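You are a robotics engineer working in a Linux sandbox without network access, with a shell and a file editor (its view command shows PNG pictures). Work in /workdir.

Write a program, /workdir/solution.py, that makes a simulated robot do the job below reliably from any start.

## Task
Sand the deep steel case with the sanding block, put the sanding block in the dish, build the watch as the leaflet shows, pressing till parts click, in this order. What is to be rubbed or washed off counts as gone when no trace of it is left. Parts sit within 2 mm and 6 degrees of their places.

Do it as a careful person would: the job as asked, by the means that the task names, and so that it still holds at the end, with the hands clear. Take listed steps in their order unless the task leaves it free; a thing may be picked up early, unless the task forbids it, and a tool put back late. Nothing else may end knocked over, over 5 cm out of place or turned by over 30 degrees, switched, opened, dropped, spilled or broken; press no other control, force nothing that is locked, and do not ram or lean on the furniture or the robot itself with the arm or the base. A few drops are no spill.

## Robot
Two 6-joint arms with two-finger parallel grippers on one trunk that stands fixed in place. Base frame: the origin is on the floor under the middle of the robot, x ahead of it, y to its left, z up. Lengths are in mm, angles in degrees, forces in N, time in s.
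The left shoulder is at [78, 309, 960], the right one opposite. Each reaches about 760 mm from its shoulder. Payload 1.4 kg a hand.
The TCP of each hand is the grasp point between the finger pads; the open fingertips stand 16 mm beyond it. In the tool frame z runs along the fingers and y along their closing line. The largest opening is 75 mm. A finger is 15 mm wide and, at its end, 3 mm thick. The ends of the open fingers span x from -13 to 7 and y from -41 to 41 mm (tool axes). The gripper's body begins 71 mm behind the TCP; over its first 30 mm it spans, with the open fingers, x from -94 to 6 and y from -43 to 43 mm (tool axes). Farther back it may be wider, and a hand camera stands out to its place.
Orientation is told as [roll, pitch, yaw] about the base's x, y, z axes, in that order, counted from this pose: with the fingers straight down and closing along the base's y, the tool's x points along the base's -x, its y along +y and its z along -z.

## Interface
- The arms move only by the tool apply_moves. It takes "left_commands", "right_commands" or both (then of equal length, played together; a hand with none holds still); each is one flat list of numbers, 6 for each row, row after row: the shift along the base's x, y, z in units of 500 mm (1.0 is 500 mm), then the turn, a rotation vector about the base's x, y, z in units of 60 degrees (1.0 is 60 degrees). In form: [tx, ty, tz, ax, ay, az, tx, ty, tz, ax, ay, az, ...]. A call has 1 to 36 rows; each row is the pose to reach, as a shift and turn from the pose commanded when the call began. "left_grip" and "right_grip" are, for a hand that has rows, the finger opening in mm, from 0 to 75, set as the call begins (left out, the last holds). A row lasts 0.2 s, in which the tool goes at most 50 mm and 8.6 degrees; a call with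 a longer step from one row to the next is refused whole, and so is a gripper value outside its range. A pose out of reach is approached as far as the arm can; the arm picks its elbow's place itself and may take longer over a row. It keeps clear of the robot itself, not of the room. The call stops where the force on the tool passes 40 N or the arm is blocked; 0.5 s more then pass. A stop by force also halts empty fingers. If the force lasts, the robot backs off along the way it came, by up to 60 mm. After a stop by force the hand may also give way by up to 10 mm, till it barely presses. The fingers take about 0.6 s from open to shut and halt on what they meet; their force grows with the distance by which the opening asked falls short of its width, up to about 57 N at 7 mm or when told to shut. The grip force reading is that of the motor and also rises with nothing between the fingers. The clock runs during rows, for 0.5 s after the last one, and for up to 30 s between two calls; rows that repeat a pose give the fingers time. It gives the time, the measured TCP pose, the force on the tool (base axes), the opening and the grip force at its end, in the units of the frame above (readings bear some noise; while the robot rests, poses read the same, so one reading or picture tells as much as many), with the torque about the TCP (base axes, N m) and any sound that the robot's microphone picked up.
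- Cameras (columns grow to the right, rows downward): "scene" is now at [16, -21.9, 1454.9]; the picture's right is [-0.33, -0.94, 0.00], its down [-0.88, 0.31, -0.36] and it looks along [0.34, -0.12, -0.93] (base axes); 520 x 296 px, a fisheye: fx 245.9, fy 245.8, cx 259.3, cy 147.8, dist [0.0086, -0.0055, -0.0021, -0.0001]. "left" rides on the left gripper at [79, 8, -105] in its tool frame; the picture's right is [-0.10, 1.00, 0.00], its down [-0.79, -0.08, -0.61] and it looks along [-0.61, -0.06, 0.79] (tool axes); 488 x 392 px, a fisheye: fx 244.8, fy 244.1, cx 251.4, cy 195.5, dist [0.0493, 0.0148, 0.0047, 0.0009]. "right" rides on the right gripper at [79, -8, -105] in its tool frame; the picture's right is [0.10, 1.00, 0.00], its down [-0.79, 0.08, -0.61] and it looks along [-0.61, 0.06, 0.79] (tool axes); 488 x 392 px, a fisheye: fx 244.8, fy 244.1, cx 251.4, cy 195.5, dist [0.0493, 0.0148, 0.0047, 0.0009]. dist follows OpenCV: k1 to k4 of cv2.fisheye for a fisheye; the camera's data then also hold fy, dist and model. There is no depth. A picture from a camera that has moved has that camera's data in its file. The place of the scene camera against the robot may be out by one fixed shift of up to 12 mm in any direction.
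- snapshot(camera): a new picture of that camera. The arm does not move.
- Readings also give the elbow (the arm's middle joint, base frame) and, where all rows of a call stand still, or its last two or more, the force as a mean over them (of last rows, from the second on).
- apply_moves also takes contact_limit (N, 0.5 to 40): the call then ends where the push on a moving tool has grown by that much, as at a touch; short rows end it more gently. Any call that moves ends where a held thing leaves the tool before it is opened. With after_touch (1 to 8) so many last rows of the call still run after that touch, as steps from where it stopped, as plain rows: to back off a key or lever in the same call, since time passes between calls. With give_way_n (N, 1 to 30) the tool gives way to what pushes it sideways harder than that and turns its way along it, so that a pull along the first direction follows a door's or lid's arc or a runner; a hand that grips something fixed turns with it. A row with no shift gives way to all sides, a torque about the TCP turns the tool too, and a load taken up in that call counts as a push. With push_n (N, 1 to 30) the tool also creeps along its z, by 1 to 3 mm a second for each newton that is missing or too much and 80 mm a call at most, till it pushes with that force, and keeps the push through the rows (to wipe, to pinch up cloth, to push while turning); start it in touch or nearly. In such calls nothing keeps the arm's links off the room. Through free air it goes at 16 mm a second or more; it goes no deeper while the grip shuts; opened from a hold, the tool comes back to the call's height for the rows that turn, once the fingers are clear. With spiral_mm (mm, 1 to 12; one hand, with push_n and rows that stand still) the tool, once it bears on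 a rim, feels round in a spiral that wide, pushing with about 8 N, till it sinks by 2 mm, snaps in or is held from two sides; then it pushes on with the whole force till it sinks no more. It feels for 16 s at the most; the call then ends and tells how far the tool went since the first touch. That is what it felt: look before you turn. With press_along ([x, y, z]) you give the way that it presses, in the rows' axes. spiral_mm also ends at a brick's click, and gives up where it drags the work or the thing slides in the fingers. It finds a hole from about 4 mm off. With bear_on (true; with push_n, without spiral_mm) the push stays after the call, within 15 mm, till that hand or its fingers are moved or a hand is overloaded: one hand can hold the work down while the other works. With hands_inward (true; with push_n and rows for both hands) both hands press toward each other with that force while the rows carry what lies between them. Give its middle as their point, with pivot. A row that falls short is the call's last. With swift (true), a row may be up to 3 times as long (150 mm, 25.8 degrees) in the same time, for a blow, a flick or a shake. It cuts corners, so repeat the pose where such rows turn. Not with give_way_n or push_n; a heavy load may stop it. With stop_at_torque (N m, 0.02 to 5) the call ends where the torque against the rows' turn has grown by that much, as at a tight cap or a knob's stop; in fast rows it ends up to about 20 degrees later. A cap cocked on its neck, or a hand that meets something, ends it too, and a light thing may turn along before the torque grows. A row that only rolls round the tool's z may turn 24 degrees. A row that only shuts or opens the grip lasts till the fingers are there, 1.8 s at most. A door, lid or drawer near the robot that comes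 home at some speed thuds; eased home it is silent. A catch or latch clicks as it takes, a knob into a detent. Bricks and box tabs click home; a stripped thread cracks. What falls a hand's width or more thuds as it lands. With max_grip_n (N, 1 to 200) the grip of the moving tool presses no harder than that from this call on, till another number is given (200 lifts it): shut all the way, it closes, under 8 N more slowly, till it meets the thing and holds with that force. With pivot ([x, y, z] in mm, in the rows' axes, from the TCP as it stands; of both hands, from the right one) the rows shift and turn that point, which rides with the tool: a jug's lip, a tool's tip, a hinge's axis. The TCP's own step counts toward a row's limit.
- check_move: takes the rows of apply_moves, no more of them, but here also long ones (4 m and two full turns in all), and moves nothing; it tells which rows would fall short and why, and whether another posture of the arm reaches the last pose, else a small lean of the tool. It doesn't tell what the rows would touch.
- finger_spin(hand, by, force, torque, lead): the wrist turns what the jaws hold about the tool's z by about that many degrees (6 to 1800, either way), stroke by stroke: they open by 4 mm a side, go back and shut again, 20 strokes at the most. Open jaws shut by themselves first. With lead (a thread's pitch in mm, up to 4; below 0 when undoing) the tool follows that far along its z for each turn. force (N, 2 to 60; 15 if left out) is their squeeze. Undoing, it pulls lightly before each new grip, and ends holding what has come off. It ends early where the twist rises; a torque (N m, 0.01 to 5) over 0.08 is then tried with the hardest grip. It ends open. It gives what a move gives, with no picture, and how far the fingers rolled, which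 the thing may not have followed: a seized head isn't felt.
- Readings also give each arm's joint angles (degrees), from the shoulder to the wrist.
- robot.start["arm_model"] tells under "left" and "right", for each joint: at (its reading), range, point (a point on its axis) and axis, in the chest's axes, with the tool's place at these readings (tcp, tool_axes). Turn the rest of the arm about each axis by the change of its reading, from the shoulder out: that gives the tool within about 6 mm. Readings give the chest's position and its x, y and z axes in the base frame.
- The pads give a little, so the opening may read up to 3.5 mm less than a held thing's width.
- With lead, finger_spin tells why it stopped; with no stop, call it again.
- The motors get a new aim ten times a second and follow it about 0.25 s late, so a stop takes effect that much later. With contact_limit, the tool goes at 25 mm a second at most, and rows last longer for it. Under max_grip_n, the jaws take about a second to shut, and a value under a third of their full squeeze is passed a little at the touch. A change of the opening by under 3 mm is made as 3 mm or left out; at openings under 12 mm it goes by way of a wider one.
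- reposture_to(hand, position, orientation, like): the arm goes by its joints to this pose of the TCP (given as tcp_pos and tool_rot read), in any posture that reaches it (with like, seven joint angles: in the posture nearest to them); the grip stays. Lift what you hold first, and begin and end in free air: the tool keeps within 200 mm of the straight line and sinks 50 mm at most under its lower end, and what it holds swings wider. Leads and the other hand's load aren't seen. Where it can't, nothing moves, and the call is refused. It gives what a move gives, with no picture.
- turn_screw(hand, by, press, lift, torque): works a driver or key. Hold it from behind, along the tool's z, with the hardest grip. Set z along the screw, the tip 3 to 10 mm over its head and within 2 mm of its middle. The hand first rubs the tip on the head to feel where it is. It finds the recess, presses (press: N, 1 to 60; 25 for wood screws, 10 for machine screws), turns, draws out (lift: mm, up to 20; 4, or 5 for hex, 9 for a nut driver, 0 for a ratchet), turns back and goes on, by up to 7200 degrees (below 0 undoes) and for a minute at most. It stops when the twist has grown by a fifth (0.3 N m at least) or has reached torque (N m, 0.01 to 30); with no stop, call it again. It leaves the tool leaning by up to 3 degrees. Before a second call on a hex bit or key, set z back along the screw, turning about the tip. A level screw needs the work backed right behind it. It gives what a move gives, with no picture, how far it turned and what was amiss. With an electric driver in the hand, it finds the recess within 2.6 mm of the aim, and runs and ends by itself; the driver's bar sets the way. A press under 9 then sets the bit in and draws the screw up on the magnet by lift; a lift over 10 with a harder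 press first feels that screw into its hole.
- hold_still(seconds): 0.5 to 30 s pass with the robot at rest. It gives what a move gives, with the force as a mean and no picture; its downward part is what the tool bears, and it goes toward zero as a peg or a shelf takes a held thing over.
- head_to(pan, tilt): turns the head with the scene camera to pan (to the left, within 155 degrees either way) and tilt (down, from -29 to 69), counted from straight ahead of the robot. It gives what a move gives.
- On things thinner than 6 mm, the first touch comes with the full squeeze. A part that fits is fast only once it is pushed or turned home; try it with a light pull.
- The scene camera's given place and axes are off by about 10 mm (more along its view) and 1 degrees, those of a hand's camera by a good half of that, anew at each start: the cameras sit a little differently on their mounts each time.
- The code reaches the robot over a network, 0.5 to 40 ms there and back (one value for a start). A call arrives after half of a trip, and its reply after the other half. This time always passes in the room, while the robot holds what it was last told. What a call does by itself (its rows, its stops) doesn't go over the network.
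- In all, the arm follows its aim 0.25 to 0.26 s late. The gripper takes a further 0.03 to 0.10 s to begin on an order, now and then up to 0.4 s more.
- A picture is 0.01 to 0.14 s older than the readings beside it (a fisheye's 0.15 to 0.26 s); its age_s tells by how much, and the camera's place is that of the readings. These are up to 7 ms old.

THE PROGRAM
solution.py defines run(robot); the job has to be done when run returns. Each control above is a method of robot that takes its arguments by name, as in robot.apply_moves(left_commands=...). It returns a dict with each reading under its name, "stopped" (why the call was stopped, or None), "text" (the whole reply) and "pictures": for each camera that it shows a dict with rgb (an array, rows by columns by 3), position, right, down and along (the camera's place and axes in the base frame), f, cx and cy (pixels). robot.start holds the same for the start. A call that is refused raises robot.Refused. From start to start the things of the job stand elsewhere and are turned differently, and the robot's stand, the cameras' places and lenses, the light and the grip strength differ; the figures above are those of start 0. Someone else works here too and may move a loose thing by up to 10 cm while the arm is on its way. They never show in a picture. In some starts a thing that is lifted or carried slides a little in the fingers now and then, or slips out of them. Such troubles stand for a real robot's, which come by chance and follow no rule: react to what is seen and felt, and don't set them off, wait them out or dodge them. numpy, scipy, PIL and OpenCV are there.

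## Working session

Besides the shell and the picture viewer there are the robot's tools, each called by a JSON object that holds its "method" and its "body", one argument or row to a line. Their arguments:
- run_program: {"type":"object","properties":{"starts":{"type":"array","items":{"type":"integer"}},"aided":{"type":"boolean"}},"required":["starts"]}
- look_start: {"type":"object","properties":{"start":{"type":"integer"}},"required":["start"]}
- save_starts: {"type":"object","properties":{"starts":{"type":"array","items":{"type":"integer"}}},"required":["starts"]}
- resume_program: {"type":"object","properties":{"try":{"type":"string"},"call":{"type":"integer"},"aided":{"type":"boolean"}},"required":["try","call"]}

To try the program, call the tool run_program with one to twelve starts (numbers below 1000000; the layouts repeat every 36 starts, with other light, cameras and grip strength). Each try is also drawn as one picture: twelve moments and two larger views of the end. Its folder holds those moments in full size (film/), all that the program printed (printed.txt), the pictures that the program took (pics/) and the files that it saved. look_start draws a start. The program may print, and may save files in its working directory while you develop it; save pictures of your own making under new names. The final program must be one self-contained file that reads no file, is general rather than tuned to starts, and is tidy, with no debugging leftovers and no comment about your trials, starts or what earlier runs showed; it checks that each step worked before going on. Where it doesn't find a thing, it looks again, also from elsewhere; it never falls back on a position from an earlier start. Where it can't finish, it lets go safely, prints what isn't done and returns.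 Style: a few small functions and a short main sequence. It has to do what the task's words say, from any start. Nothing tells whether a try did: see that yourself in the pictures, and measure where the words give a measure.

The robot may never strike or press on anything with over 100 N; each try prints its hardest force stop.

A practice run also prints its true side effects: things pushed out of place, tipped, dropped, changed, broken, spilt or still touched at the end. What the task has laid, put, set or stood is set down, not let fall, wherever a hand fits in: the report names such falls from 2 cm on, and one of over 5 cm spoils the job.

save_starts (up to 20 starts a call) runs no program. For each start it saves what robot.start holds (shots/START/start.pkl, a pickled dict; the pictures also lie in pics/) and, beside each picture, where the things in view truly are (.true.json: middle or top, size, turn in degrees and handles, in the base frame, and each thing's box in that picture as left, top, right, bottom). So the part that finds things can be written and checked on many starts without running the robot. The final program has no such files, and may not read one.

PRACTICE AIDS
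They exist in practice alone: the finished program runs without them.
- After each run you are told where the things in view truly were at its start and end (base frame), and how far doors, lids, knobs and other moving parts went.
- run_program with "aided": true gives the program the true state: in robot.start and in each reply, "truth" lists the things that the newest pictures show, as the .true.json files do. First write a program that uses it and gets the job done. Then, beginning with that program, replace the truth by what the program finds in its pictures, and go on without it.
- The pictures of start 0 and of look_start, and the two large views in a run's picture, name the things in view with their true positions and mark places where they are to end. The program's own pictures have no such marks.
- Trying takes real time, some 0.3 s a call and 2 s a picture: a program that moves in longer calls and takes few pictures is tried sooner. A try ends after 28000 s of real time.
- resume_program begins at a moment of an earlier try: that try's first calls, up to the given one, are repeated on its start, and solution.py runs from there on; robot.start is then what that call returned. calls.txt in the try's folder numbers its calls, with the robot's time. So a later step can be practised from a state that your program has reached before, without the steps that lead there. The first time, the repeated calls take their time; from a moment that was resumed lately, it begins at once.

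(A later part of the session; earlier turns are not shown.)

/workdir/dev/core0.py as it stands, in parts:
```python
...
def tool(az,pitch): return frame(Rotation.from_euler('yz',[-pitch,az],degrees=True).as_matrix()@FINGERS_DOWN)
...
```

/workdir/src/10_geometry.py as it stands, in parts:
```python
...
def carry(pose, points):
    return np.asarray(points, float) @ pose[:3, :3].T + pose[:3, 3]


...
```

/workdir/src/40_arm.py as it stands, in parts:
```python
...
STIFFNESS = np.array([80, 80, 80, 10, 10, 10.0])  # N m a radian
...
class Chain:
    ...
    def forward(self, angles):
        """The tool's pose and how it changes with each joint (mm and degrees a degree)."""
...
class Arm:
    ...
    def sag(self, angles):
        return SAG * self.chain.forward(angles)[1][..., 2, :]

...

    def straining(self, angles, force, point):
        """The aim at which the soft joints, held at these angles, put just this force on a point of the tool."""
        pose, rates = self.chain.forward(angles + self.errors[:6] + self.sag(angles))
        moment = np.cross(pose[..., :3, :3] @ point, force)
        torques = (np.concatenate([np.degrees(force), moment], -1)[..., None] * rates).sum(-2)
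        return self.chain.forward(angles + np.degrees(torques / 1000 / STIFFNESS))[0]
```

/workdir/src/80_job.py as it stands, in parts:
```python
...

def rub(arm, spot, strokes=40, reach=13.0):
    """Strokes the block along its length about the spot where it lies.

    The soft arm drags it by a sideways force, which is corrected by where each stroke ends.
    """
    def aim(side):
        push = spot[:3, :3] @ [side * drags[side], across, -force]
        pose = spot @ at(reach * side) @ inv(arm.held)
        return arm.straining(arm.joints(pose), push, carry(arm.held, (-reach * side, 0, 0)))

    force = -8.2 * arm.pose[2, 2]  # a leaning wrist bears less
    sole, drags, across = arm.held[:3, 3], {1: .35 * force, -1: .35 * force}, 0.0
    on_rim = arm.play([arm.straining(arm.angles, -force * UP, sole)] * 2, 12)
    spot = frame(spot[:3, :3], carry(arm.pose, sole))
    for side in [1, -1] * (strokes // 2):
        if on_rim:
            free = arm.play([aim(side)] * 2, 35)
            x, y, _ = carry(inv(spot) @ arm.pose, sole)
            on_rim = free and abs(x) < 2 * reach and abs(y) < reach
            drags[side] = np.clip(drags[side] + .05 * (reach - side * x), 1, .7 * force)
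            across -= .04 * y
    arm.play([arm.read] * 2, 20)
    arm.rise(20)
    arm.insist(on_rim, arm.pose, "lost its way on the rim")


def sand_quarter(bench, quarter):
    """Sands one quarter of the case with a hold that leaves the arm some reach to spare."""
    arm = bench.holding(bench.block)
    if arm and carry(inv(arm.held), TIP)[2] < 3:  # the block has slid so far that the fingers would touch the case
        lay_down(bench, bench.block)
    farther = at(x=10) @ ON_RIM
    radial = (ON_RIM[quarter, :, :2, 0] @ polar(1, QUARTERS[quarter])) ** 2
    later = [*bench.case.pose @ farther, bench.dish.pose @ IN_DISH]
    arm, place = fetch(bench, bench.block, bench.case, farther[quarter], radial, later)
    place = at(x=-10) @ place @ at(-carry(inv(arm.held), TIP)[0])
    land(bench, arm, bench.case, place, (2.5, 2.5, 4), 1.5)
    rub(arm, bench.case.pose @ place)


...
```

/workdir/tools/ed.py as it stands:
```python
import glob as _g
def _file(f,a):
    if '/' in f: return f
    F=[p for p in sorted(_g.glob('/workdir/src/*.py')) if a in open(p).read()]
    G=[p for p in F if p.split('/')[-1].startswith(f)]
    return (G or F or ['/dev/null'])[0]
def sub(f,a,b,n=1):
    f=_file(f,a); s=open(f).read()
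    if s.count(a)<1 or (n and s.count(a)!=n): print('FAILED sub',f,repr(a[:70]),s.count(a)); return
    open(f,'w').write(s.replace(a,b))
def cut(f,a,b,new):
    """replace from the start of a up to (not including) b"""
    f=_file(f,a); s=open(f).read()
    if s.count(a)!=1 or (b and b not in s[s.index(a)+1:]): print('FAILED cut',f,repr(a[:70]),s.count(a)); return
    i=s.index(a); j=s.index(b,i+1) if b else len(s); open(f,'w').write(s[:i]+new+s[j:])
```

{"method": "run_program", "body": {
  "starts": [269,253,284,260],
  "aided": true
}}

```text
start 269: the program ran to its end; ended at 518 s after 342 calls; force stops 0; side effects: none; picture: runs/041_start269/film.png
truly, at the start (base frame, mm): sanding block middle [510.0, 44.0, 751.0], turned 124.0 degrees; deep steel case middle [572.0, 0.0, 768.0], turned -90.0 degrees; dish top [580.0, -225.0, 744.0], turned -90.0 degrees; movement ring middle [522.0, 236.0, 759.0], turned -57.0 degrees; dial movement middle [561.0, 177.0, 760.0], turned -127.0 degrees; domed watch glass middle [476.0, 205.0, 759.0], turned -57.0 degrees; fluted bezel middle [514.0, 147.0, 760.0], turned -57.0 degrees; buckle strap middle [466.0, -45.0, 742.0], turned -137.0 degrees; tail strap middle [467.0, -240.0, 759.0], turned -64.0 degrees; strap rest middle [448.0, -251.0, 748.0], turned -64.0 degrees
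truly, at the end (base frame, mm): sanding block middle [405.0, 0.0, 755.0], turned 59.0 degrees; deep steel case middle [571.0, 0.0, 768.0], turned -95.0 degrees; dish top [580.0, -225.0, 744.0], turned -90.0 degrees; movement ring middle [522.0, 236.0, 759.0], turned -57.0 degrees; dial movement middle [561.0, 177.0, 760.0], turned -127.0 degrees; domed watch glass middle [476.0, 205.0, 759.0], turned -57.0 degrees; fluted bezel middle [514.0, 147.0, 760.0], turned -57.0 degrees; buckle strap middle [413.0, -13.0, 742.0], turned -137.0 degrees; tail strap middle [467.0, -240.0, 759.0], turned -64.0 degrees; red tin middle [490.0, -445.0, 752.0], turned -80.0 degrees; parcel box left front ear middle [469.0, -542.0, 741.0], turned to -0.0 degrees (shut 90.0, open 0.0); strap rest middle [448.0, -251.0, 748.0], turned -64.0 degrees; parcel box inner wall middle [422.0, -670.0, 741.0], turned to 0.0 degrees (shut 90.0, open 0.0); parcel box wall top middle [446.0, -670.0, 741.0], turned to -0.0 degrees (shut 90.0, open 0.0); parcel box front wall middle [471.0, -670.0, 741.0], turned to -0.0 degrees (shut 90.0, open 0.0); parcel box left side middle [562.0, -542.0, 741.0], turned to 0.0 degrees (shut 90.0, open 0.0)
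truly, parts that move: parcel box left front ear turns from 90 (shut) to 0 (open) degrees: -0 at the start, -0 to -0 on the way, -0 at the end; parcel box inner wall turns from 90 (shut) to 0 (open) degrees: 0 at the start, 0 to 0 on the way, 0 at the end; parcel box left side turns from 90 (shut) to 0 (open) degrees: 0 at the start, 0 to 0 on the way, 0 at the end; parcel box wall top turns from 90 (shut) to 0 (open) degrees: -0 at the start, -0 to -0 on the way, -0 at the end; parcel box front wall turns from 90 (shut) to 0 (open) degrees: -0 at the start, -0 to -0 on the way, -0 at the end; parcel box left back ear turns from 90 (shut) to 0 (open) degrees: 0 at the start, 0 to 0 on the way, 0 at the end
the left arm lost its way on the rim
the left arm lost its way on the rim
the left arm lost its way on the rim
the left arm lost its way on the rim
the left arm lost its way on the rim
the left arm lost its way on the rim
the left arm lost its way on the rim
7 tries have failed; not done: sanding the case, putting the block in the dish, fitting the ring, fitting the dial, fitting the glass, fitting the bezel, fitting the buckle strap, fitting the tail strap, making sure that the block is still in the dish

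start 253: the program ran to its end; ended at 1845 s after 1294 calls; force stops 0; side effects: none; picture: runs/041_start253/film.png
truly, at the start (base frame, mm): sanding block middle [537.0, 124.0, 751.0], turned 71.0 degrees; deep steel case middle [422.0, -100.0, 768.0], turned -90.0 degrees; dish top [430.0, -325.0, 744.0], turned -90.0 degrees; movement ring middle [319.0, 76.0, 759.0], turned -81.0 degrees; dial movement middle [330.0, 7.0, 760.0], turned -151.0 degrees; domed watch glass middle [264.0, 67.0, 759.0], turned -81.0 degrees; fluted bezel middle [274.0, -2.0, 760.0], turned -81.0 degrees; buckle strap middle [259.0, -229.0, 759.0], turned -101.0 degrees; tail strap middle [314.0, -246.0, 759.0], turned -89.0 degrees; watch parts board middle [297.0, 37.0, 749.0], turned -81.0 degrees; strap rest middle [292.0, -247.0, 748.0], turned -89.0 degrees; dish middle [430.0, -325.0, 747.0], turned -90.0 degrees; watch leaflet middle [659.0, -138.0, 873.0], turned -86.0 degrees; red tin middle [340.0, -545.0, 752.0], turned -80.0 degrees; strap carton middle [460.0, -550.0, 749.0], turned -6.0 degrees
truly, at the end (base frame, mm): sanding block middle [429.0, -325.0, 755.0], turned -61.0 degrees; deep steel case middle [422.0, -101.0, 768.0], turned -86.0 degrees; dish top [430.0, -325.0, 744.0], turned -90.0 degrees; movement ring middle [420.0, -101.0, 767.0], turned -76.0 degrees; dial movement middle [420.0, -101.0, 768.0], turned -90.0 degrees; domed watch glass middle [420.0, -101.0, 774.0], turned 163.0 degrees; fluted bezel middle [420.0, -101.0, 775.0], turned 159.0 degrees; buckle strap middle [415.0, -35.0, 764.0], turned -85.0 degrees; tail strap middle [421.0, -182.0, 764.0], turned -91.0 degrees; red tin middle [340.0, -545.0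, 752.0], turned -80.0 degrees; strap rest middle [293.0, -246.0, 748.0], turned -89.0 degrees; dish middle [430.0, -325.0, 747.0], turned -90.0 degrees; parcel box left front ear middle [318.0, -642.0, 741.0], turned to -0.0 degrees (shut 90.0, open 0.0); strap carton middle [460.0, -550.0, 749.0], turned -6.0 degrees; parcel box left side middle [411.0, -642.0, 741.0], turned to 0.0 degrees (shut 90.0, open 0.0); parcel box left back ear middle [501.0, -642.0, 741.0], turned to 0.0 degrees (shut 90.0, open 0.0)
truly, parts that move: parcel box left front ear turns from 90 (shut) to 0 (open) degrees: -0 at the start, -0 to -0 on the way, -0 at the end; parcel box left side turns from 90 (shut) to 0 (open) degrees: 0 at the start, 0 to 0 on the way, 0 at the end; parcel box left back ear turns from 90 (shut) to 0 (open) degrees: 0 at the start, 0 to 0 on the way, 0 at the end

start 284: the program ran to its end; ended at 1916 s after 1361 calls; force stops 1, the hardest at 40 N; side effects: none; picture: runs/041_start284/film.png
truly, at the start (base frame, mm): sanding block middle [280.0, -110.0, 751.0], turned -155.0 degrees; deep steel case middle [422.0, -100.0, 768.0], turned -90.0 degrees; dish top [430.0, -325.0, 744.0], turned -90.0 degrees; movement ring middle [395.0, 139.0, 759.0], turned -70.0 degrees; dial movement middle [419.0, 74.0, 760.0], turned -140.0 degrees; domed watch glass middle [343.0, 120.0, 759.0], turned -70.0 degrees; fluted bezel middle [367.0, 54.0, 760.0], turned -70.0 degrees; buckle strap middle [217.0, -399.0, 742.0], turned 179.0 degrees; tail strap middle [316.0, -329.0, 759.0], turned -101.0 degrees; watch parts board middle [381.0, 97.0, 749.0], turned -70.0 degrees; strap rest middle [294.0, -325.0, 748.0], turned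 -101.0 degrees; dish middle [430.0, -325.0, 747.0], turned -90.0 degrees; watch leaflet middle [617.0, -68.0, 873.0], turned -96.0 degrees; red tin middle [340.0, -545.0, 752.0], turned -80.0 degrees; strap carton middle [460.0, -550.0, 749.0], turned -6.0 degrees
truly, at the end (base frame, mm): sanding block middle [429.0, -328.0, 755.0], turned -121.0 degrees; deep steel case middle [423.0, -100.0, 768.0], turned -89.0 degrees; dish top [430.0, -325.0, 744.0], turned -90.0 degrees; movement ring middle [421.0, -100.0, 767.0], turned -72.0 degrees; dial movement middle [420.0, -100.0, 768.0], turned -90.0 degrees; domed watch glass middle [421.0, -100.0, 774.0], turned -70.0 degrees; fluted bezel middle [421.0, -100.0, 775.0], turned -70.0 degrees; buckle strap middle [419.0, -33.0, 764.0], turned -88.0 degrees; tail strap middle [423.0, -181.0, 764.0], turned -88.0 degrees; strap rest middle [295.0, -326.0, 748.0], turned -101.0 degrees; red tin middle [340.0, -545.0, 752.0], turned -80.0 degrees; dish middle [430.0, -325.0, 747.0], turned -90.0 degrees; parcel box left front ear middle [318.0, -642.0, 741.0], turned to -0.0 degrees (shut 90.0, open 0.0); strap carton middle [460.0, -550.0, 749.0], turned -6.0 degrees; parcel box left side middle [411.0, -642.0, 741.0], turned to 0.0 degrees (shut 90.0, open 0.0); parcel box left back ear middle [501.0, -642.0, 741.0], turned to 0.0 degrees (shut 90.0, open 0.0)
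truly, parts that move: parcel box left front ear turns from 90 (shut) to 0 (open) degrees: -0 at the start, -0 to -0 on the way, -0 at the end; parcel box left side turns from 90 (shut) to 0 (open) degrees: 0 at the start, 0 to 0 on the way, 0 at the end; parcel box left back ear turns from 90 (shut) to 0 (open) degrees: 0 at the start, 0 to 0 on the way, 0 at the end
the glass did not click

start 260: the program ran to its end; ended at 2874 s after 1446 calls; force stops 0; side effects: none; picture: runs/041_start260/film.png
truly, at the start (base frame, mm): sanding block middle [316.0, -62.0, 751.0], turned -97.0 degrees; deep steel case middle [472.0, -50.0, 768.0], turned -90.0 degrees; dish top [465.0, -259.0, 744.0], turned 71.0 degrees; movement ring middle [410.0, 213.0, 759.0], turned -88.0 degrees; dial movement middle [413.0, 143.0, 760.0], turned -158.0 degrees; domed watch glass middle [354.0, 211.0, 759.0], turned -88.0 degrees; fluted bezel middle [357.0, 141.0, 760.0], turned -88.0 degrees; buckle strap middle [383.0, -67.0, 742.0], turned -80.0 degrees; tail strap middle [355.0, -252.0, 759.0], turned -83.0 degrees; strap rest middle [334.0, -255.0, 748.0], turned -83.0 degrees; dish middle [465.0, -259.0, 747.0], turned 71.0 degrees; watch parts board middle [383.0, 177.0, 749.0], turned -88.0 degrees; red tin middle [390.0, -495.0, 752.0], turned -80.0 degrees
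truly, at the end (base frame, mm): sanding block middle [465.0, -261.0, 755.0], turned -109.0 degrees; deep steel case middle [472.0, -51.0, 768.0], turned -83.0 degrees; dish top [465.0, -259.0, 744.0], turned 71.0 degrees; dial movement middle [470.0, -51.0, 768.0], turned -84.0 degrees; domed watch glass middle [337.0, 16.0, 742.0], turned -89.0 degrees; fluted bezel middle [357.0, 141.0, 760.0], turned -88.0 degrees; buckle strap middle [383.0, -67.0, 742.0], turned -80.0 degrees; tail strap middle [355.0, -252.0, 759.0], turned -83.0 degrees; red tin middle [390.0, -495.0, 752.0], turned -80.0 degrees; strap rest middle [334.0, -255.0, 748.0], turned -83.0 degrees; parcel box left front ear middle [368.0, -592.0, 741.0], turned to -0.0 degrees (shut 90.0, open 0.0); dish middle [465.0, -259.0, 747.0], turned 71.0 degrees; strap carton middle [510.0, -500.0, 749.0], turned -6.0 degrees; parcel box left side middle [461.0, -592.0, 741.0], turned to 0.0 degrees (shut 90.0, open 0.0); watch parts board middle [383.0, 177.0, 749.0], turned -88.0 degrees; parcel box inner wall middle [321.0, -720.0, 741.0], turned to 0.0 degrees (shut 90.0, open 0.0)
truly, parts that move: parcel box left front ear turns from 90 (shut) to 0 (open) degrees: -0 at the start, -0 to -0 on the way, -0 at the end; parcel box left side turns from 90 (shut) to 0 (open) degrees: 0 at the start, 0 to 0 on the way, 0 at the end; parcel box inner wall turns from 90 (shut) to 0 (open) degrees: 0 at the start, 0 to 0 on the way, 0 at the end; parcel box left back ear turns from 90 (shut) to 0 (open) degrees: 0 at the start, 0 to 0 on the way, 0 at the end; parcel box left lid wing turns from 90 (shut) to 0 (open) degrees: 0 at the start, 0 to 0 on the way, 0 at the end
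the glass is not to be seen
the glass is not to be seen
the glass is not to be seen
the glass is not to be seen
the glass is not to be seen
the glass is not to be seen
the glass is not to be seen
7 tries have failed; not done: fitting the glass, fitting the bezel, fitting the buckle strap, fitting the tail strap, making sure that the block is still in the dish
```

```bash
cd /workdir && V=1 ./st 41 269 | cut -c1-330; cat ev; W=150 ./ev 41 269 | head -50
```

```text
== 269
85.1 > sand_quarter @30
14,-1(2.3) -11,-0(2.3) 13,-0(2.2) -13,0(2.4) 12,-1(2.2) -15,-1(2.4) 13,-1(2.3) -12,-0(2.3) 16,-1(2.3) -12,1(2.3) 15,-1(2.2) -12,0(2.3) 11,-0(2.1) -14,0(2.4) 13,-1(2.1) -12,-0(2.3) 11,-0(2.1) -15,1(2.4) 11,0(2.2) -13,0(2.3) 10,0(2.3) -14,-0(2.3) 12,-0(2.4) -14,1(2.2) 13,-0(2.5) -12,1(2.2) 14,-0(2.5) -13,1(2.2) 13,1(2.5) -13,1(2.2
12,1(2.3) -13,-1(2.3) 13,-2(2.3) -15,0(2.3) 13,-0(2.3) -11,0(2.2) 14,-0(2.3) -12,0(2.3) 14,0(2.2) -12,2(2.3) 13,0(2.1) -13,2(2.4) 13,0(2.1) -14,-0(2.4) 13,-1(2.2) -13,-0(2.3) 12,-0(2.2) -14,0(2.3) 14,-2(2.2) -13,-1(2.3) 13,-2(2.2) -15,-0(2.3) 12,-1(2.2) -13,1(2.2) 12,-0(2.2) -12,-0(2.2) 14,-1(2.2) -13,-1(2.2) 12,-0(2.2) -13,3(2.
10,-0(2.3) -14,3(2.3) 13,1(2.4) -14,2(2.3) 10,-0(2.4) -13,2(2.2) 299.3 TEXT ['stopped in row 3 (left hand): the arm was blocked; the commanded pose is now the measured one'] [2.3, -1.6, -0.8] width 24.1
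4,2(2.6) 301.4 PRINT the left arm lost its way on the rim
301.4 > sand_quarter @173
11,-0(2.3) -12,3(2.3) 11,1(2.4) -13,4(2.4) 12,1(2.5) -13,3(2.4) 12,-1(2.5) -14,1(2.4) 324.5 TEXT ['stopped in row 3 (left hand): the arm was blocked; the commanded pose is now the measured one'] [1.6, -1.3, -0.9] width 24.1
3,-0(2.6) 326.6 PRINT the left arm lost its way on the rim
326.6 > sand_quarter @194
11,0(2.3) -13,3(2.3) 11,2(2.4) -11,3(2.3) 344.6 TEXT ['stopped in row 3 (left hand): the arm was blocked; the commanded pose is now the measured one'] [1.4, -0.8, -1.0] width 24.1
5,3(2.5) 346.7 PRINT the left arm lost its way on the rim
346.7 > sand_quarter @211
12,-0(2.3) -9,1(2.3) 12,0(2.3) -12,4(2.5) 8,2(2.3) -13,2(2.5) 11,-0(2.6) -13,1(2.5) 12,-1(2.7) -13,1(2.5) 13,-2(2.7) -13,-0(2.5) 11,-2(2.7) -15,0(2.5) 10,-2(2.8) -13,-1(2.4) 11,-2(3.0) -14,0(2.3) 387.9 TEXT ['stopped in row 3 (left hand): the arm was blocked; the commanded pose is now the measured one'] [1.8, -0.4, -0.5] width 2
9,-0(3.0) 390.0 PRINT the left arm lost its way on the rim
390.0 > sand_quarter @248
8,-0(2.3) -14,2(2.3) 10,0(2.5) -13,3(2.2) 11,1(2.7) -10,2(2.2) 410.6 TEXT ['stopped in row 3 (left hand): the arm was blocked; the commanded pose is now the measured one'] [0.9, -0.3, 0.5] width 24.1
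7,1(2.8) 412.7 PRINT the left arm lost its way on the rim
412.7 > sand_quarter @267
9,-0(2.2) -13,2(2.2) 10,1(2.4) -12,2(2.2) 12,1(2.6) -13,2(2.3) 13,-1(2.6) -13,2(2.3) 11,0(2.6) -13,2(2.3) 12,-1(2.7) -12,1(2.2) 10,0(2.8) -13,1(2.3) 442.3 TEXT ['stopped in row 3 (left hand): the arm was blocked; the commanded pose is now the measured one'] [1.5, -0.5, -1.6] width 24.1
2,1(3.0) 444.4 PRINT the left arm lost its way on the rim
444.4 > sand_quarter @294
10,-1(2.2) -13,3(2.2) 12,1(2.4) -13,3(2.3) 463.1 TEXT ['stopped in row 3 (left hand): the arm was blocked; the commanded pose is now the measured one'] [0.8, 0.0, 0.5] width 24.1
3,2(2.5) 465.2 PRINT the left arm lost its way on the rim
465.2 PRINT 7 tries have failed; not done: sanding the case, putting the block in the dish, fitting the ring, fitting the dial, fitting the glass, fit
#!/bin/bash
# ev RUN START... : events
r=$1; shift
for s in "$@"; do echo "== $s"; grep "${P:-TR\|TEXT\|PRINT\|STEP}" $(printf "runs/%03d_start%d/log.txt" $((10#$r)) $s) | sed 's/  */ /g; s/\.0 / /g; s/\.0,/,/g' | cut -c1-${W:-170}; done
== 269
 0 STEP 1 @0
 85.1 STEP 2 @30
 85.1 STEP 3 @30
 299.3 TEXT ['stopped in row 3 (left hand): the arm was blocked; the commanded pose is now the measured one'] [2.3, -1.6, -0.8] width 24.1
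 301.4 PRINT the left arm lost its way on the rim
 324.5 TEXT ['stopped in row 3 (left hand): the arm was blocked; the commanded pose is now the measured one'] [1.6, -1.3, -0.9] width 24.1
 326.6 PRINT the left arm lost its way on the rim
 344.6 TEXT ['stopped in row 3 (left hand): the arm was blocked; the commanded pose is now the measured one'] [1.4, -0.8, -1.0] width 24.1
 346.7 PRINT the left arm lost its way on the rim
 387.9 TEXT ['stopped in row 3 (left hand): the arm was blocked; the commanded pose is now the measured one'] [1.8, -0.4, -0.5] width 24.1
 390 PRINT the left arm lost its way on the rim
 410.6 TEXT ['stopped in row 3 (left hand): the arm was blocked; the commanded pose is now the measured one'] [0.9, -0.3, 0.5] width 24.1
 412.7 PRINT the left arm lost its way on the rim
 442.3 TEXT ['stopped in row 3 (left hand): the arm was blocked; the commanded pose is now the measured one'] [1.5, -0.5, -1.6] width 24.1
 444.4 PRINT the left arm lost its way on the rim
 463.1 TEXT ['stopped in row 3 (left hand): the arm was blocked; the commanded pose is now the measured one'] [0.8, 0, 0.5] width 24.1
 465.2 PRINT the left arm lost its way on the rim
 465.2 PRINT 7 tries have failed; not done: sanding the case, putting the block in the dish, fitting the ring, fitting the dial, fitting the glass, fi
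 465.2 STEP 4 @312
 518.2 STEP 5 @342
```

```bash
cd /workdir && grep -h -B2 blocked runs/02[0135]*/log.txt runs/032*/log.txt runs/035*/log.txt | cut -c1-150; grep -h blocked runs/037*/log.txt | cut -c1-60
```

```text
 444.1      arrive [0.5 -0.5 2.2] F [1.7, -0.7, 1.1]
 444.1    look #56 left (1.5 -4.7 41.7 y-75.3 t8.0) holder 0.91 shift [0 -0.2 -0.2]
 450.1       TEXT ['heard: snap', 'stopped in row 2 (left hand): the arm was blocked (hand on something outside); the commanded pose is now the measur
--
 448.4       arrive [-0.1 -0.4 4.6] F [-3.2, 0.5, 3.8]
 448.4     look #64 left (0.5 38.2 30.4 y61.8 t8.2) holder 0.88 shift [0 0.5 0.1]
 455.0        TEXT ['stopped in row 2 (left hand): the arm was blocked (hand on something outside); the commanded pose is now the measured one'] [-0.6
--
 490.3   TR 16 F [2.9, 3.6, 12.3] (-4.1 50.5 19.8 y91.0 t24.7) buck [-2 73 24] y-89 t5 z[21 28] deep [-4 14 44] y-123 t54 z[11 77]
 491.9   TR 20 F [3.6, 4.5, 16.3] (-5.7 49.4 16.9 y91.1 t24.4) buck [-2 73 24] y-89 t5 z[21 28] deep [-4 14 44] y-123 t55 z[11 77]
 494.2      TEXT ['stopped in row 6 (right hand): the arm was blocked; the commanded pose is now the measured one'] [-2.4, -2.2, 0.6] width 20.0
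--
 568.9   TR 20 Fz 18.6 tip 25.0 rel  buck [-3 66 25] y-89 t0 z[22 27] tail [6 -82 25] y-85 t0 z[22 27] deep [2 -1 28] y-87 t0 z[22 34] | (1.1 0.0 21.7
 570.5   TR 25 Fz 23.8 tip 22.4 rel  buck [-3 66 25] y-89 t0 z[22 27] tail [6 -82 24] y-85 t0 z[22 27] deep [2 -1 28] y-87 t0 z[21 34] | (1.1 0.0 21.7
 572.3      TEXT ['stopped in row 5 (right hand): the arm was blocked (hand on something outside); the commanded pose is now the measured one'] [-4.6,
--
 585.4       arrive [0.2 -0.3 -0.1] F [-0.4, -0.2, 0.4]
 586.6     look #45 right (3.0 0.0 40.5 y-0.1 t8.6) holder 0.92 shift [-0.5 0.4 -0.1]
 595.0        TEXT ['heard: snap', 'stopped in row 2 (right hand): the arm was blocked (hand on something outside); the commanded pose is now the meas
--
1427.9       arrive [0.2 -0.1 0.5] F [1.4, -2.0, 0.3]
1429.0     look #110 left (-0.8 14.1 35.4 y-12.3 t17.3) holder 0.89 shift [-0.4 0.5 -0.2]
1436.8        TEXT ['heard: snap', 'stopped in row 2 (left hand): the arm was blocked (hand on something outside); the commanded pose is now the measu
 810.0        TEXT ['stopped in row 25 (left hand): the arm 
 887.5        TEXT ['stopped in row 5 (left hand): the arm w
 236.9        TEXT ['stopped in row 5 (right hand): the arm 
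 319.9        TEXT ['stopped in row 36 (right hand): the arm
 386.7        TEXT ['stopped in row 36 (right hand): the arm
 451.7        TEXT ['stopped in row 36 (right hand): the arm
 509.2        TEXT ['stopped in row 9 (right hand): the arm 
 553.8        TEXT ['stopped in row 36 (right hand): the arm
```

```bash
cd /workdir && W=170 ./ev 41 260 253 284 | cut -c1-190 | grep -v '^ *[0-9.]* TR' ; ./st 41 253 284 260 | grep 'RUST\|=='
```

```text
== 260
 0 STEP 1 @0
 91.5 STEP 2 @31
 91.5 STEP 3 @31
1275.1 STEP 4 @935
1302.8 STEP 5 @951
1379.5 STEP 6 @1000
1474.9 STEP 7 @1041
1676.2 PRINT the glass is not to be seen
1809.9 PRINT the glass is not to be seen
2125.3 PRINT the glass is not to be seen
2439.3 PRINT the glass is not to be seen
2576.5 PRINT the glass is not to be seen
2710 PRINT the glass is not to be seen
2844.8 PRINT the glass is not to be seen
2844.8 PRINT 7 tries have failed; not done: fitting the glass, fitting the bezel, fitting the buckle strap, fitting the tail strap, making sure that the block is still in
2844.8 STEP 8 @1445
2844.8 STEP 9 @1445
== 253
 0 STEP 1 @0
 80.4 STEP 2 @29
 80.4 STEP 3 @29
1226.8 STEP 4 @897
1326.8 STEP 5 @954
1381.1 STEP 6 @991
1440.6 STEP 7 @1029
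1526.1 TEXT ['heard: snap'] [0.7, -0.1, 29.6] width 9.7
1531.1 STEP 8 @1098
1607.6 TEXT ['heard: snap'] [-0.6, -0.4, 15.1] width 37.8
1611.6 STEP 9 @1157
1712.8 TEXT ['heard: snap'] [-0.6, -1.8, 15.5] width 38.1
1716.8 STEP 10 @1220
1828.8 TEXT ['heard: snap'] [-0.7, -0.4, 9.2] width 37.8
1832.6 STEP 11 @1290
1838.9 STEP 12 @1293
1838.9 STEP 13 @1293
== 284
 0 STEP 1 @0
 84.3 STEP 2 @28
 84.3 STEP 3 @28
1194.5 STEP 4 @888
1223.9 STEP 5 @904
1277.2 STEP 6 @935
1380.4 STEP 7 @993
1472.9 TEXT ['stopped in row 2 (right hand): the arm was blocked (hand on something outside); the commanded pose is now the measured one'] [0.2, 0.1, 1.7] width 7.8
1520.6 PRINT the glass did not click
1535.4 TEXT ['heard: snap'] [2.7, 1.4, 14.9] width 9.3
1539.4 STEP 8 @1109
1590.4 TEXT ['heard: snap'] [0, 0.3, 17.6] width 39.6
1594.6 STEP 9 @1153
1707.3 TEXT ['heard: snap', 'stopped in row 2 (right hand): the force on the tool passed its limit at 40 N (the readings are from after the stop); the commanded pose is n
1709.8 STEP 10 @1229
1899.5 TEXT ['heard: snap'] [0, -0.7, 21.4] width 38.1
1904.3 STEP 11 @1357
1910.6 STEP 12 @1360
1910.6 STEP 13 @1360
== 253
693.4 RUST 1.6 tip [3.4 0.3 8.9]
1226.8 RUST 0.6 tip [3.7 0.3 7.5]
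== 284
676.2 RUST 4.2 tip [3.3 -0.3 7]
1194.5 RUST 4.5 tip [5.8 -0.3 2.8]
== 260
684.2 RUST 4.0 tip [3.5 -0.3 6.2]
1275.1 RUST 4.6 tip [2.5 -0.1 10.2]
```

```bash
cd /workdir && python3 - <<'E'
exec(open('tools/ed.py').read())
cut('40','    def straining(',None,'''    def straining(self, angles, force, point, most=np.inf):
        """The aim at which the soft joints, held at these angles, put just this force on a point of the tool.

        The force is scaled down where that aim would lie over most mm away.
        """
        pose, rates = self.chain.forward(angles + self.errors[:6] + self.sag(angles))
        wrench = np.r_[np.degrees(force), np.cross(pose[:3, :3] @ point, force)]
        give = np.degrees(wrench @ rates / 1000 / STIFFNESS)
        return self.chain.forward(angles + give * min(1, most / norm(rates[:3] @ give)))[0]
''')
sub('80',"def rub(arm, spot, strokes=40, reach=13.0):","def rub(arm, spot, strokes=40, force=8.0, reach=13.0):")
sub('80',"    force = -8.2 * arm.pose[2, 2]  # a leaning wrist bears less\n","")
sub('80',"push, carry(arm.held, (-reach * side, 0, 0)))","push, carry(arm.held, (-reach * side, 0, 0)), most=60)")
sub('80',"TIP)[2] < 3:","TIP)[2] < 4:")
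E
./lg 41 260 'STEP 7' 62 | cut -c1-210
```

```text
1474.9 STEP 7 @1041
1474.9 > fit_cover glass 5 8 @1041
1474.9 > take glass 0.00 [] @1041
1474.9 route glass left tool (-115.1 259.5 36.3 y-105 t13.9) lean 14 goal 2 cpu 0.2
1490.9 detect glass ok #70 0.88 q 0.92 next [] (-114.9 260.6 16.8 y0 t0.2) T[-115 261 17..22 y-88 t0] E[0 -0.4 0.4]
1490.9 look #70 left (-115.8 254 46.9 y-104.9 t14.0) holder 0.87 shift [0.8 -0.9 0.8]
1490.9 detect glass any ok #70 0.88 q 0.92 next [0.1] (-114.8 260.6 16.8 y0 t0.2) T[-115 261 17..22 y-88 t0] E[0 -0.4 0.4]
1490.9 route glass left tool (-114.7 261 35.7 y-105 t13.8) lean 14 goal 2 cpu 0.2
1496.3 arrive [-1.1 0 -0.5] F [0.3, -0.3, -0.2]
1497.4 detect parts board ok #71 0.90 q 1.00 next [] (-86.9 225.5 -0.3 y92.1 t0.6) T[-87 227 0..19 y-88 t0] E[0 -1.5 0.2 0.1d]
1497.4 detect glass ok #71 0.82 q 0.88 next [] (-114.8 259.8 16.9 y0 t0.1) T[-115 261 17..22 y-88 t0] E[0 -1.2 0.5]
1497.4 look #71 left (-116.9 257.3 19.6 y-105.2 t13.9) holder 0.85 shift [0 0 0]
1503.2 look #72 left (-118.2 259 34.7 y-105.1 t13.6) holder 0.88 shift [-0.2 -0.1 0.1] | load q 0.65 d [0.2 0.2 -0.2][-0.2 0.2 0] at (-117.4 261.7 31.9 y0 t0.6) T[-118 262 32..37 y-89 t0] E[0.4 -0.3 0
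1503.2 route glass left tool (-117.1 262.6 50.3 y-105.1 t13.6) lean 13 goal (-133.7 64.9 0 y0 t0.0) cpu 1.8
1503.2 > set_aside left (-133.7 64.9 0 y0 t0.0) @1055
1503.2 > land left holder (-133.7 64.9 0 y0 t0.0) 3.50 4 @1055
1513.2 look #73 left (-133.5 64.7 48.4 y-105.2 t13.1) holder 0.95 shift [0.6 1.7 -1.1] | load q 0.14 d [0 0 0][0 0 0] at (-132.6 67.5 45.6 y0 t0.2) T[-133 68 44..50 y-89 t1] E[0.2 -0.6 1.2]
1518.8 arrive [0.7 -0.5 4.6] F [-0.3, 1.3, 3.9]
1520 look #74 left (-133.5 61.3 3.3 y-105.1 t13.2) holder 0.93 shift [0.4 -0.4 -0.1] | load q 0.76 d [-0.1 0 0.2][-0.1 0.2 -0] at (-132.7 64.1 0.7 y0.1 t0.1) T[-133 65 0..5 y-89 t1] E[0.1 -0.9 0.3]
1520 > let_go left @1065
1524.9 > take glass 0.00 [] @1068
1524.9 route glass left tool (-132.5 64.5 19.6 y-104.9 t14.1) lean 14 goal 2 cpu 0.2
1528.7 detect glass NO #75 0.01 q 0.04 next [] (-133.7 64.8 0 y0.1 t0.0) T[-133 66 0..5 y-89 t0] E[-0.9 -1.2 0.6]
1528.7 look #75 left (-135.2 60 46.1 y-105.3 t13.8) holder 0.95 shift [-1 -0.5 -0.5]
1528.7 detect glass any ok #75 0.49 q 0.71 next [0.32] (25.5 -40.8 6.7 y0 t0.0) T[-133 66 0..5 y-89 t0] E[158.3 -106.8 7.3]
1528.7 route glass right tool (26.5 -41.1 25.3 y-15 t8.0) lean 8 goal 0 cpu 0.1
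1553.9 detect glass NO #76 0.11 q 0.05 next [] (24.6 -37.6 17.8 y-5.2 t36.6) T[-133 66 0..5 y-89 t0] E[158.8 -104.4 17.9]
1553.9 look #76 right (27.1 -41.4 51.2 y-14.9 t7.6) holder 0.93 shift [-0.7 -0.4 1.6]
1553.9 detect glass any ok #76 0.57 q 0.79 next [0.28] (10.3 -255.5 1.6 y0 t5.3) T[-133 66 0..5 y-89 t0] E[143.1 -321.7 2.1]
1553.9 route glass right tool (11.2 -258.1 19.9 y-60.1 t3.3) lean 8 goal 0 cpu 0.1
1561.5 detect glass NO #77 0.32 q 0.46 next [] (8.9 -245.3 4.1 y-0.2 t8.3) T[-133 66 0..5 y-89 t0] E[141.7 -311.7 4.7]
1561.5 look #77 right (9.2 -255.3 45.5 y-59.7 t3.2) holder 0.15 shift [0 0 0]
1561.5 detect glass any NO #77 0.32 q 0.46 next [0.14] (8.9 -245.3 4.1 y-0.2 t8.3) T[-133 66 0..5 y-89 t0] E[141.7 -311.7 4.7]
1561.5 > search glass @1081
1568 look #78 right (-6 -254.9 123.7 y-0.4 t7.9) holder 0.94 shift [0.2 0 0.1]
1568 detect parts board any NO #78 0.00 q 0.00 next [] (-86.7 226.4 0 y92.2 t0.5) 
1568 detect strap rest any ok #78 0.68 q 0.96 next [] (-136.7 -204.5 0 y96.5 t0.0) T[-136 -205 0..17 y-83 t0] E[-0.9 0.5 0.5 -0.5d]
1568 detect dish any ok #78 0.88 q 1.00 next [0.29] (-6.3 -209.3 0.4 y70.6 t0.4) T[-5 -209 0..14 y71 t0] E[-1.5 -0.3 0.6 -0.4d]
1568 detect glass any NO #78 0.22 q 0.40 next [0.01] (-78.4 -455.3 -0.2 y0 t0.2) T[-133 66 0..5 y-89 t0] E[54.4 -521.3 0.4]
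1574.8 look #79 right (-75.2 -184.3 126.1 y-0.2 t7.6) holder 0.95 shift [0.2 -0.1 0.1]
1574.8 detect parts board any NO #79 0.05 q 0.21 next [] (-87.6 227.6 0.4 y92.9 t0.5) T[-87 227 0..19 y-88 t0] E[-0.7 0.6 0.9 0.9d]
1574.8 detect strap rest any ok #79 0.83 q 1.00 next [0.64] (-136.9 -205.2 0.8 y96.5 t0.2) T[-136 -205 0..17 y-83 t0] E[-1.1 -0.2 1.3 -0.5d]
1574.8 detect dish any ok #79 0.61 q 1.00 next [0.45] (-5.8 -209.2 0.2 y70.7 t0.2) T[-5 -209 0..14 y71 t0] E[-1.1 -0.2 0.4 -0.3d]
1574.8 detect glass any NO #79 0.34 q 0.60 next [0.14] (-74.6 -461.9 -0.3 y0 t0.2) T[-133 66 0..5 y-89 t0] E[58.2 -527.9 0.3]
1581.8 look #80 right (-76 -324.4 126.3 y-0.3 t7.7) holder 0.93 shift [-0.3 0.5 0.1]
1581.8 detect parts board any NO #80 0.00 q 0.00 next [] (-86.7 226.4 0 y92.2 t0.5) T[-87 227 0..19 y-88 t0] E[0.2 -0.5 0.5 0.2d]
1581.8 detect strap rest any ok #80 0.92 q 1.00 next [0.62] (-136.7 -205.5 0.1 y96.5 t0.6) T[-136 -205 0..17 y-83 t0] E[-0.8 -0.5 0.6 -0.5d]
1581.8 detect dish any ok #80 0.75 q 1.00 next [0.34] (-6.1 -210.2 0 y70.6 t0.1) T[-5 -209 0..14 y71 t0] E[-1.3 -1.2 0.2 -0.4d]
1581.8 detect glass any NO #80 0.42 q 0.58 next [0.21] (-76.9 -451.9 -0.1 y0 t0.1) T[-133 66 0..5 y-89 t0] E[55.9 -517.9 0.5]
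1591.6 look #81 right (23 -172.8 127.9 y59.7 t8.0) holder 0.98 shift [0 0 0]
1591.6 detect parts board any ok #81 0.39 q 1.00 next [] (-89.1 227.3 1.2 y92.4 t0.6) T[-87 227 0..19 y-88 t0] E[-2.2 0.3 1.7 0.4d]
1591.6 detect strap rest any ok #81 0.74 q 1.00 next [0.46] (-137.8 -204.8 1.1 y96.8 t0.8) T[-136 -205 0..17 y-83 t0] E[-1.8 0.2 1.6 -0.2d]
1591.6 detect dish any ok #81 0.81 q 1.00 next [0.34] (-6.5 -208.9 0.8 y71 t0.6) T[-5 -209 0..14 y71 t0] E[-1.6 0.2 1 -0.0d]
1591.6 detect glass any NO #81 0.14 q 0.23 next [0.14] (-110.3 -163.2 21.9 y0 t0.0) T[-133 66 0..5 y-89 t0] E[22.5 -229.2 22.5]
1602.3 look #82 right (21.5 -334.5 126.3 y-59.8 t7.8) holder 0.00 shift [0 0 0.1]
1602.3 detect parts board any NO #82 0.00 q 0.00 next [] (-89.1 227.3 1.2 y92.4 t0.6) 
1602.3 detect strap rest any NO #82 0.00 q 0.00 next [] (-137.8 -204.8 1.1 y96.8 t0.8) T[-136 -205 0..17 y-83 t0] E[-1.8 0.2 1.6 -0.2d]
1602.3 detect dish any ok #82 0.58 q 0.85 next [0.28] (-5.5 -209.4 0.8 y70.3 t0.6) T[-5 -209 0..14 y71 t0] E[-0.7 -0.3 1 -0.7d]
1602.3 detect glass any NO #82 0.34 q 0.54 next [0] (-82.4 -457.2 -0.1 y0 t0.0) T[-133 66 0..5 y-89 t0] E[50.4 -523.2 0.5]
1602.3 > survey @1096
1627 look #83 left (36.5 130.4 139.2 y0 t13.9) holder 0.89 shift [0.5 0 2]
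1635.1 look #84 left (-86.9 189.7 124.2 y-0.1 t7.6) holder 0.95 shift [-1 0 -0.7]
```

```bash
cd /workdir && cat dev/pv.py | head -30; cat src/20_shapes.py | sed -n 1,107p
```

```text
# pv.py RUN START thing scale size cols i j k ... : crops round the case (thing '-' = no marks)
exec(open('/workdir/tools/new.py').read())
run,st,name,scale,size,cols=int(sys.argv[1]),int(sys.argv[2]),sys.argv[3],float(sys.argv[4]),int(sys.argv[5]),int(sys.argv[6]); L=load(run,st); ims=[]
for i in map(int,sys.argv[7:]):
    e=L[i]
    if name in THINGS and any(f[0]==name for f in e['fits']): im=shot(run,st,i,name,scale,size)
    else:
        v=view_of(e); im=draw(v,scale,at=v.pose@inv(e['mount'])@at(z=16) if name=='tip' else e['things']['case']@at(0,float(name[1:] or 0) if name[0]=='-' else 0,8),size=size); cv2.putText(im,f'{st}#{i}',(3,14),0,.5,(0,0,255),1)
    ims.append(im)
sheet(ims,'/workdir/v/a.png',cols,1)

# ------------------------------------------------------------------ shapes

# How the colour changes from outside an edge to inside it
YELLOW, WOOD, BLUE, WHITE = (.5, .5, -1), (.7, 0, -.7), (-.8, 0, .4), (0, .2, .6)
LIGHT, DARK, PLATE, LEATHER = (.33, .33, .33), (-.33, -.33, -.33), (0, 0, -1), (.7, -1, -.1)
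STEEL, LUG, CHINA, GOLD, EITHER = (-.5, -.5, 1), (-.3, -.3, 1), (.7, .2, -.3), (.6, .4, -.2), (0, 0, 0)
VEIL = (130, 135, 130)  # not a change, but the colour that the glass draws its background to


def prism_edges(outline, foot, top, rim=None, crease=None, base=None, gap=2.5):
    """Samples of a prism's top outline, of its top edges seen from the front and of its foot.

    Each row holds a point, its tangent, two normals (the edge shows where just one of them faces
    the camera), the way out and the colour change.
    """
    rows = []
    for start, end in zip(outline, np.roll(outline, -1, 0)):
        along = np.r_[(end - start) / norm(end - start), 0]
        out = np.cross(along, UP)
        count = max(1, round(norm(end - start) / gap))
        for share in (np.arange(count) + .5) / count:
            point = start + share * (end - start)
            kinds = ((top, UP, out, out + UP, rim), (top, UP, -out, out, crease), (foot, out, -UP, out - UP, base))
            rows += [[*point, z, *along, *one, *other, *way, *colour]
                     for z, one, other, way, colour in kinds if colour]
    return np.reshape(rows, (-1, 18))


def flat_edges(outline, z, colour, gap=2.5):
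    """Samples of an outline that is drawn on a level face."""
    return prism_edges(outline, z, z, colour, colour, gap=gap)


def line_edges(start, end, z, colour, half_width=.7):
    """Samples of both sides of a thin line on a level face."""
    side = np.subtract(end, start)[::-1] * [1, -1] * half_width / norm(np.subtract(end, start))
    return flat_edges(np.array([start + side, end + side, end - side, start - side]), z, colour, 2)


def moved(edges, pose):
    return np.c_[carry(pose, edges[:, :3]), edges[:, 3:15] @ np.kron(np.eye(4), pose[:3, :3].T), edges[:, 15:]]


class Prism:
    """A convex solid, given by its outline (counterclockwise) and heights, and the edges it shows."""

    def __init__(self, outline, foot, top, *colours, **options):
        self.edges = prism_edges(outline, foot, top, *colours, **options)
        self.corners = np.array([[*point, z] for point in outline for z in (foot, top)])
        out = (np.roll(outline, -1, 0) - outline) @ [[0, -1], [1, 0]]
        out /= norm(out, axis=1)[:, None]
        self.normals = np.vstack([UP, -UP, np.c_[out, np.zeros(len(out))]])
        self.offsets = np.r_[top, -foot, (out * outline).sum(1)]

    def hides(self, points, eye, grow):
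        """Which points have this solid between them and the eye."""
        height = points @ self.normals.T - self.offsets - grow
        rate = (eye - points) @ self.normals.T
        cross = -height / np.where(abs(rate) < 1e-9, 1e-9, rate)
        enter = np.where(rate < 0, cross, 0).max(1, initial=0)
        return enter < np.where(rate >= 0, cross, 1).min(1, initial=1)


def spots(outline, gap=5):
    """Points along an outline."""
    return prism_edges(outline, 0, 0, EITHER, gap=gap)[:, :2]


class Thing:
    """A rigid thing. Its frame lies in its foot; pose is None until it is found.

    It is searched at these yaws by its looks, which are (material, outline) pairs at the given height,
    and by the outlines around it, which are free of the first of those materials. A guess of its pose
    may be off by span (mm, mm, degrees).
    """

    def __init__(self, name, solids, marks=(), looks=(), around=(), height=0.0, yaws=(0,), levels=(0,), span=(7, 7, 6)):
        self.name, self.solids = name, solids
        self.edges = np.vstack([solid.edges for solid in solids] + list(marks))
        self.corners = np.reshape([corner for solid in solids for corner in solid.corners], (-1, 3))
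        self.looks = [(material, spots(outline), True) for material, outline in looks]
        self.looks += [(looks[0][0], spots(outline), False) for outline in around]
        self.height, self.yaws, self.levels, self.span = height, yaws, levels, span
        self.centre = (self.corners.min(0, initial=99) + self.corners.max(0, initial=-99)) / 2
        self.pose = None

    @property
    def middle(self):
        return carry(self.pose, self.centre)

    def covers(self, points):
        """Which points lie in its bounding box or just over it."""
        return (abs(carry(inv(self.pose), points) - self.centre) < np.ptp(self.corners, axis=0) / 2 + (0, 0, 8)).all(1)


class Part(Thing):
    """A thing to be gripped, with this width and force, at one of its grips (frames for the fingertips).

    The fingers may sink so far below a grip. A part of the watch has a seat on the case. It is let go
    by drop above that, and comes down from so far aside (along its x) as it needs to clear the bezel.
    """

    def __init__(self, *shape, width, grips, force=15, sink=0.0, seat=None, drop=0.0, aside=0.0, **search):
        super().__init__(*shape, **search)
        self.width, self.grips, self.force, self.sink = width, grips, force, sink
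        self.seat, self.drop, self.aside = seat, drop, aside
```

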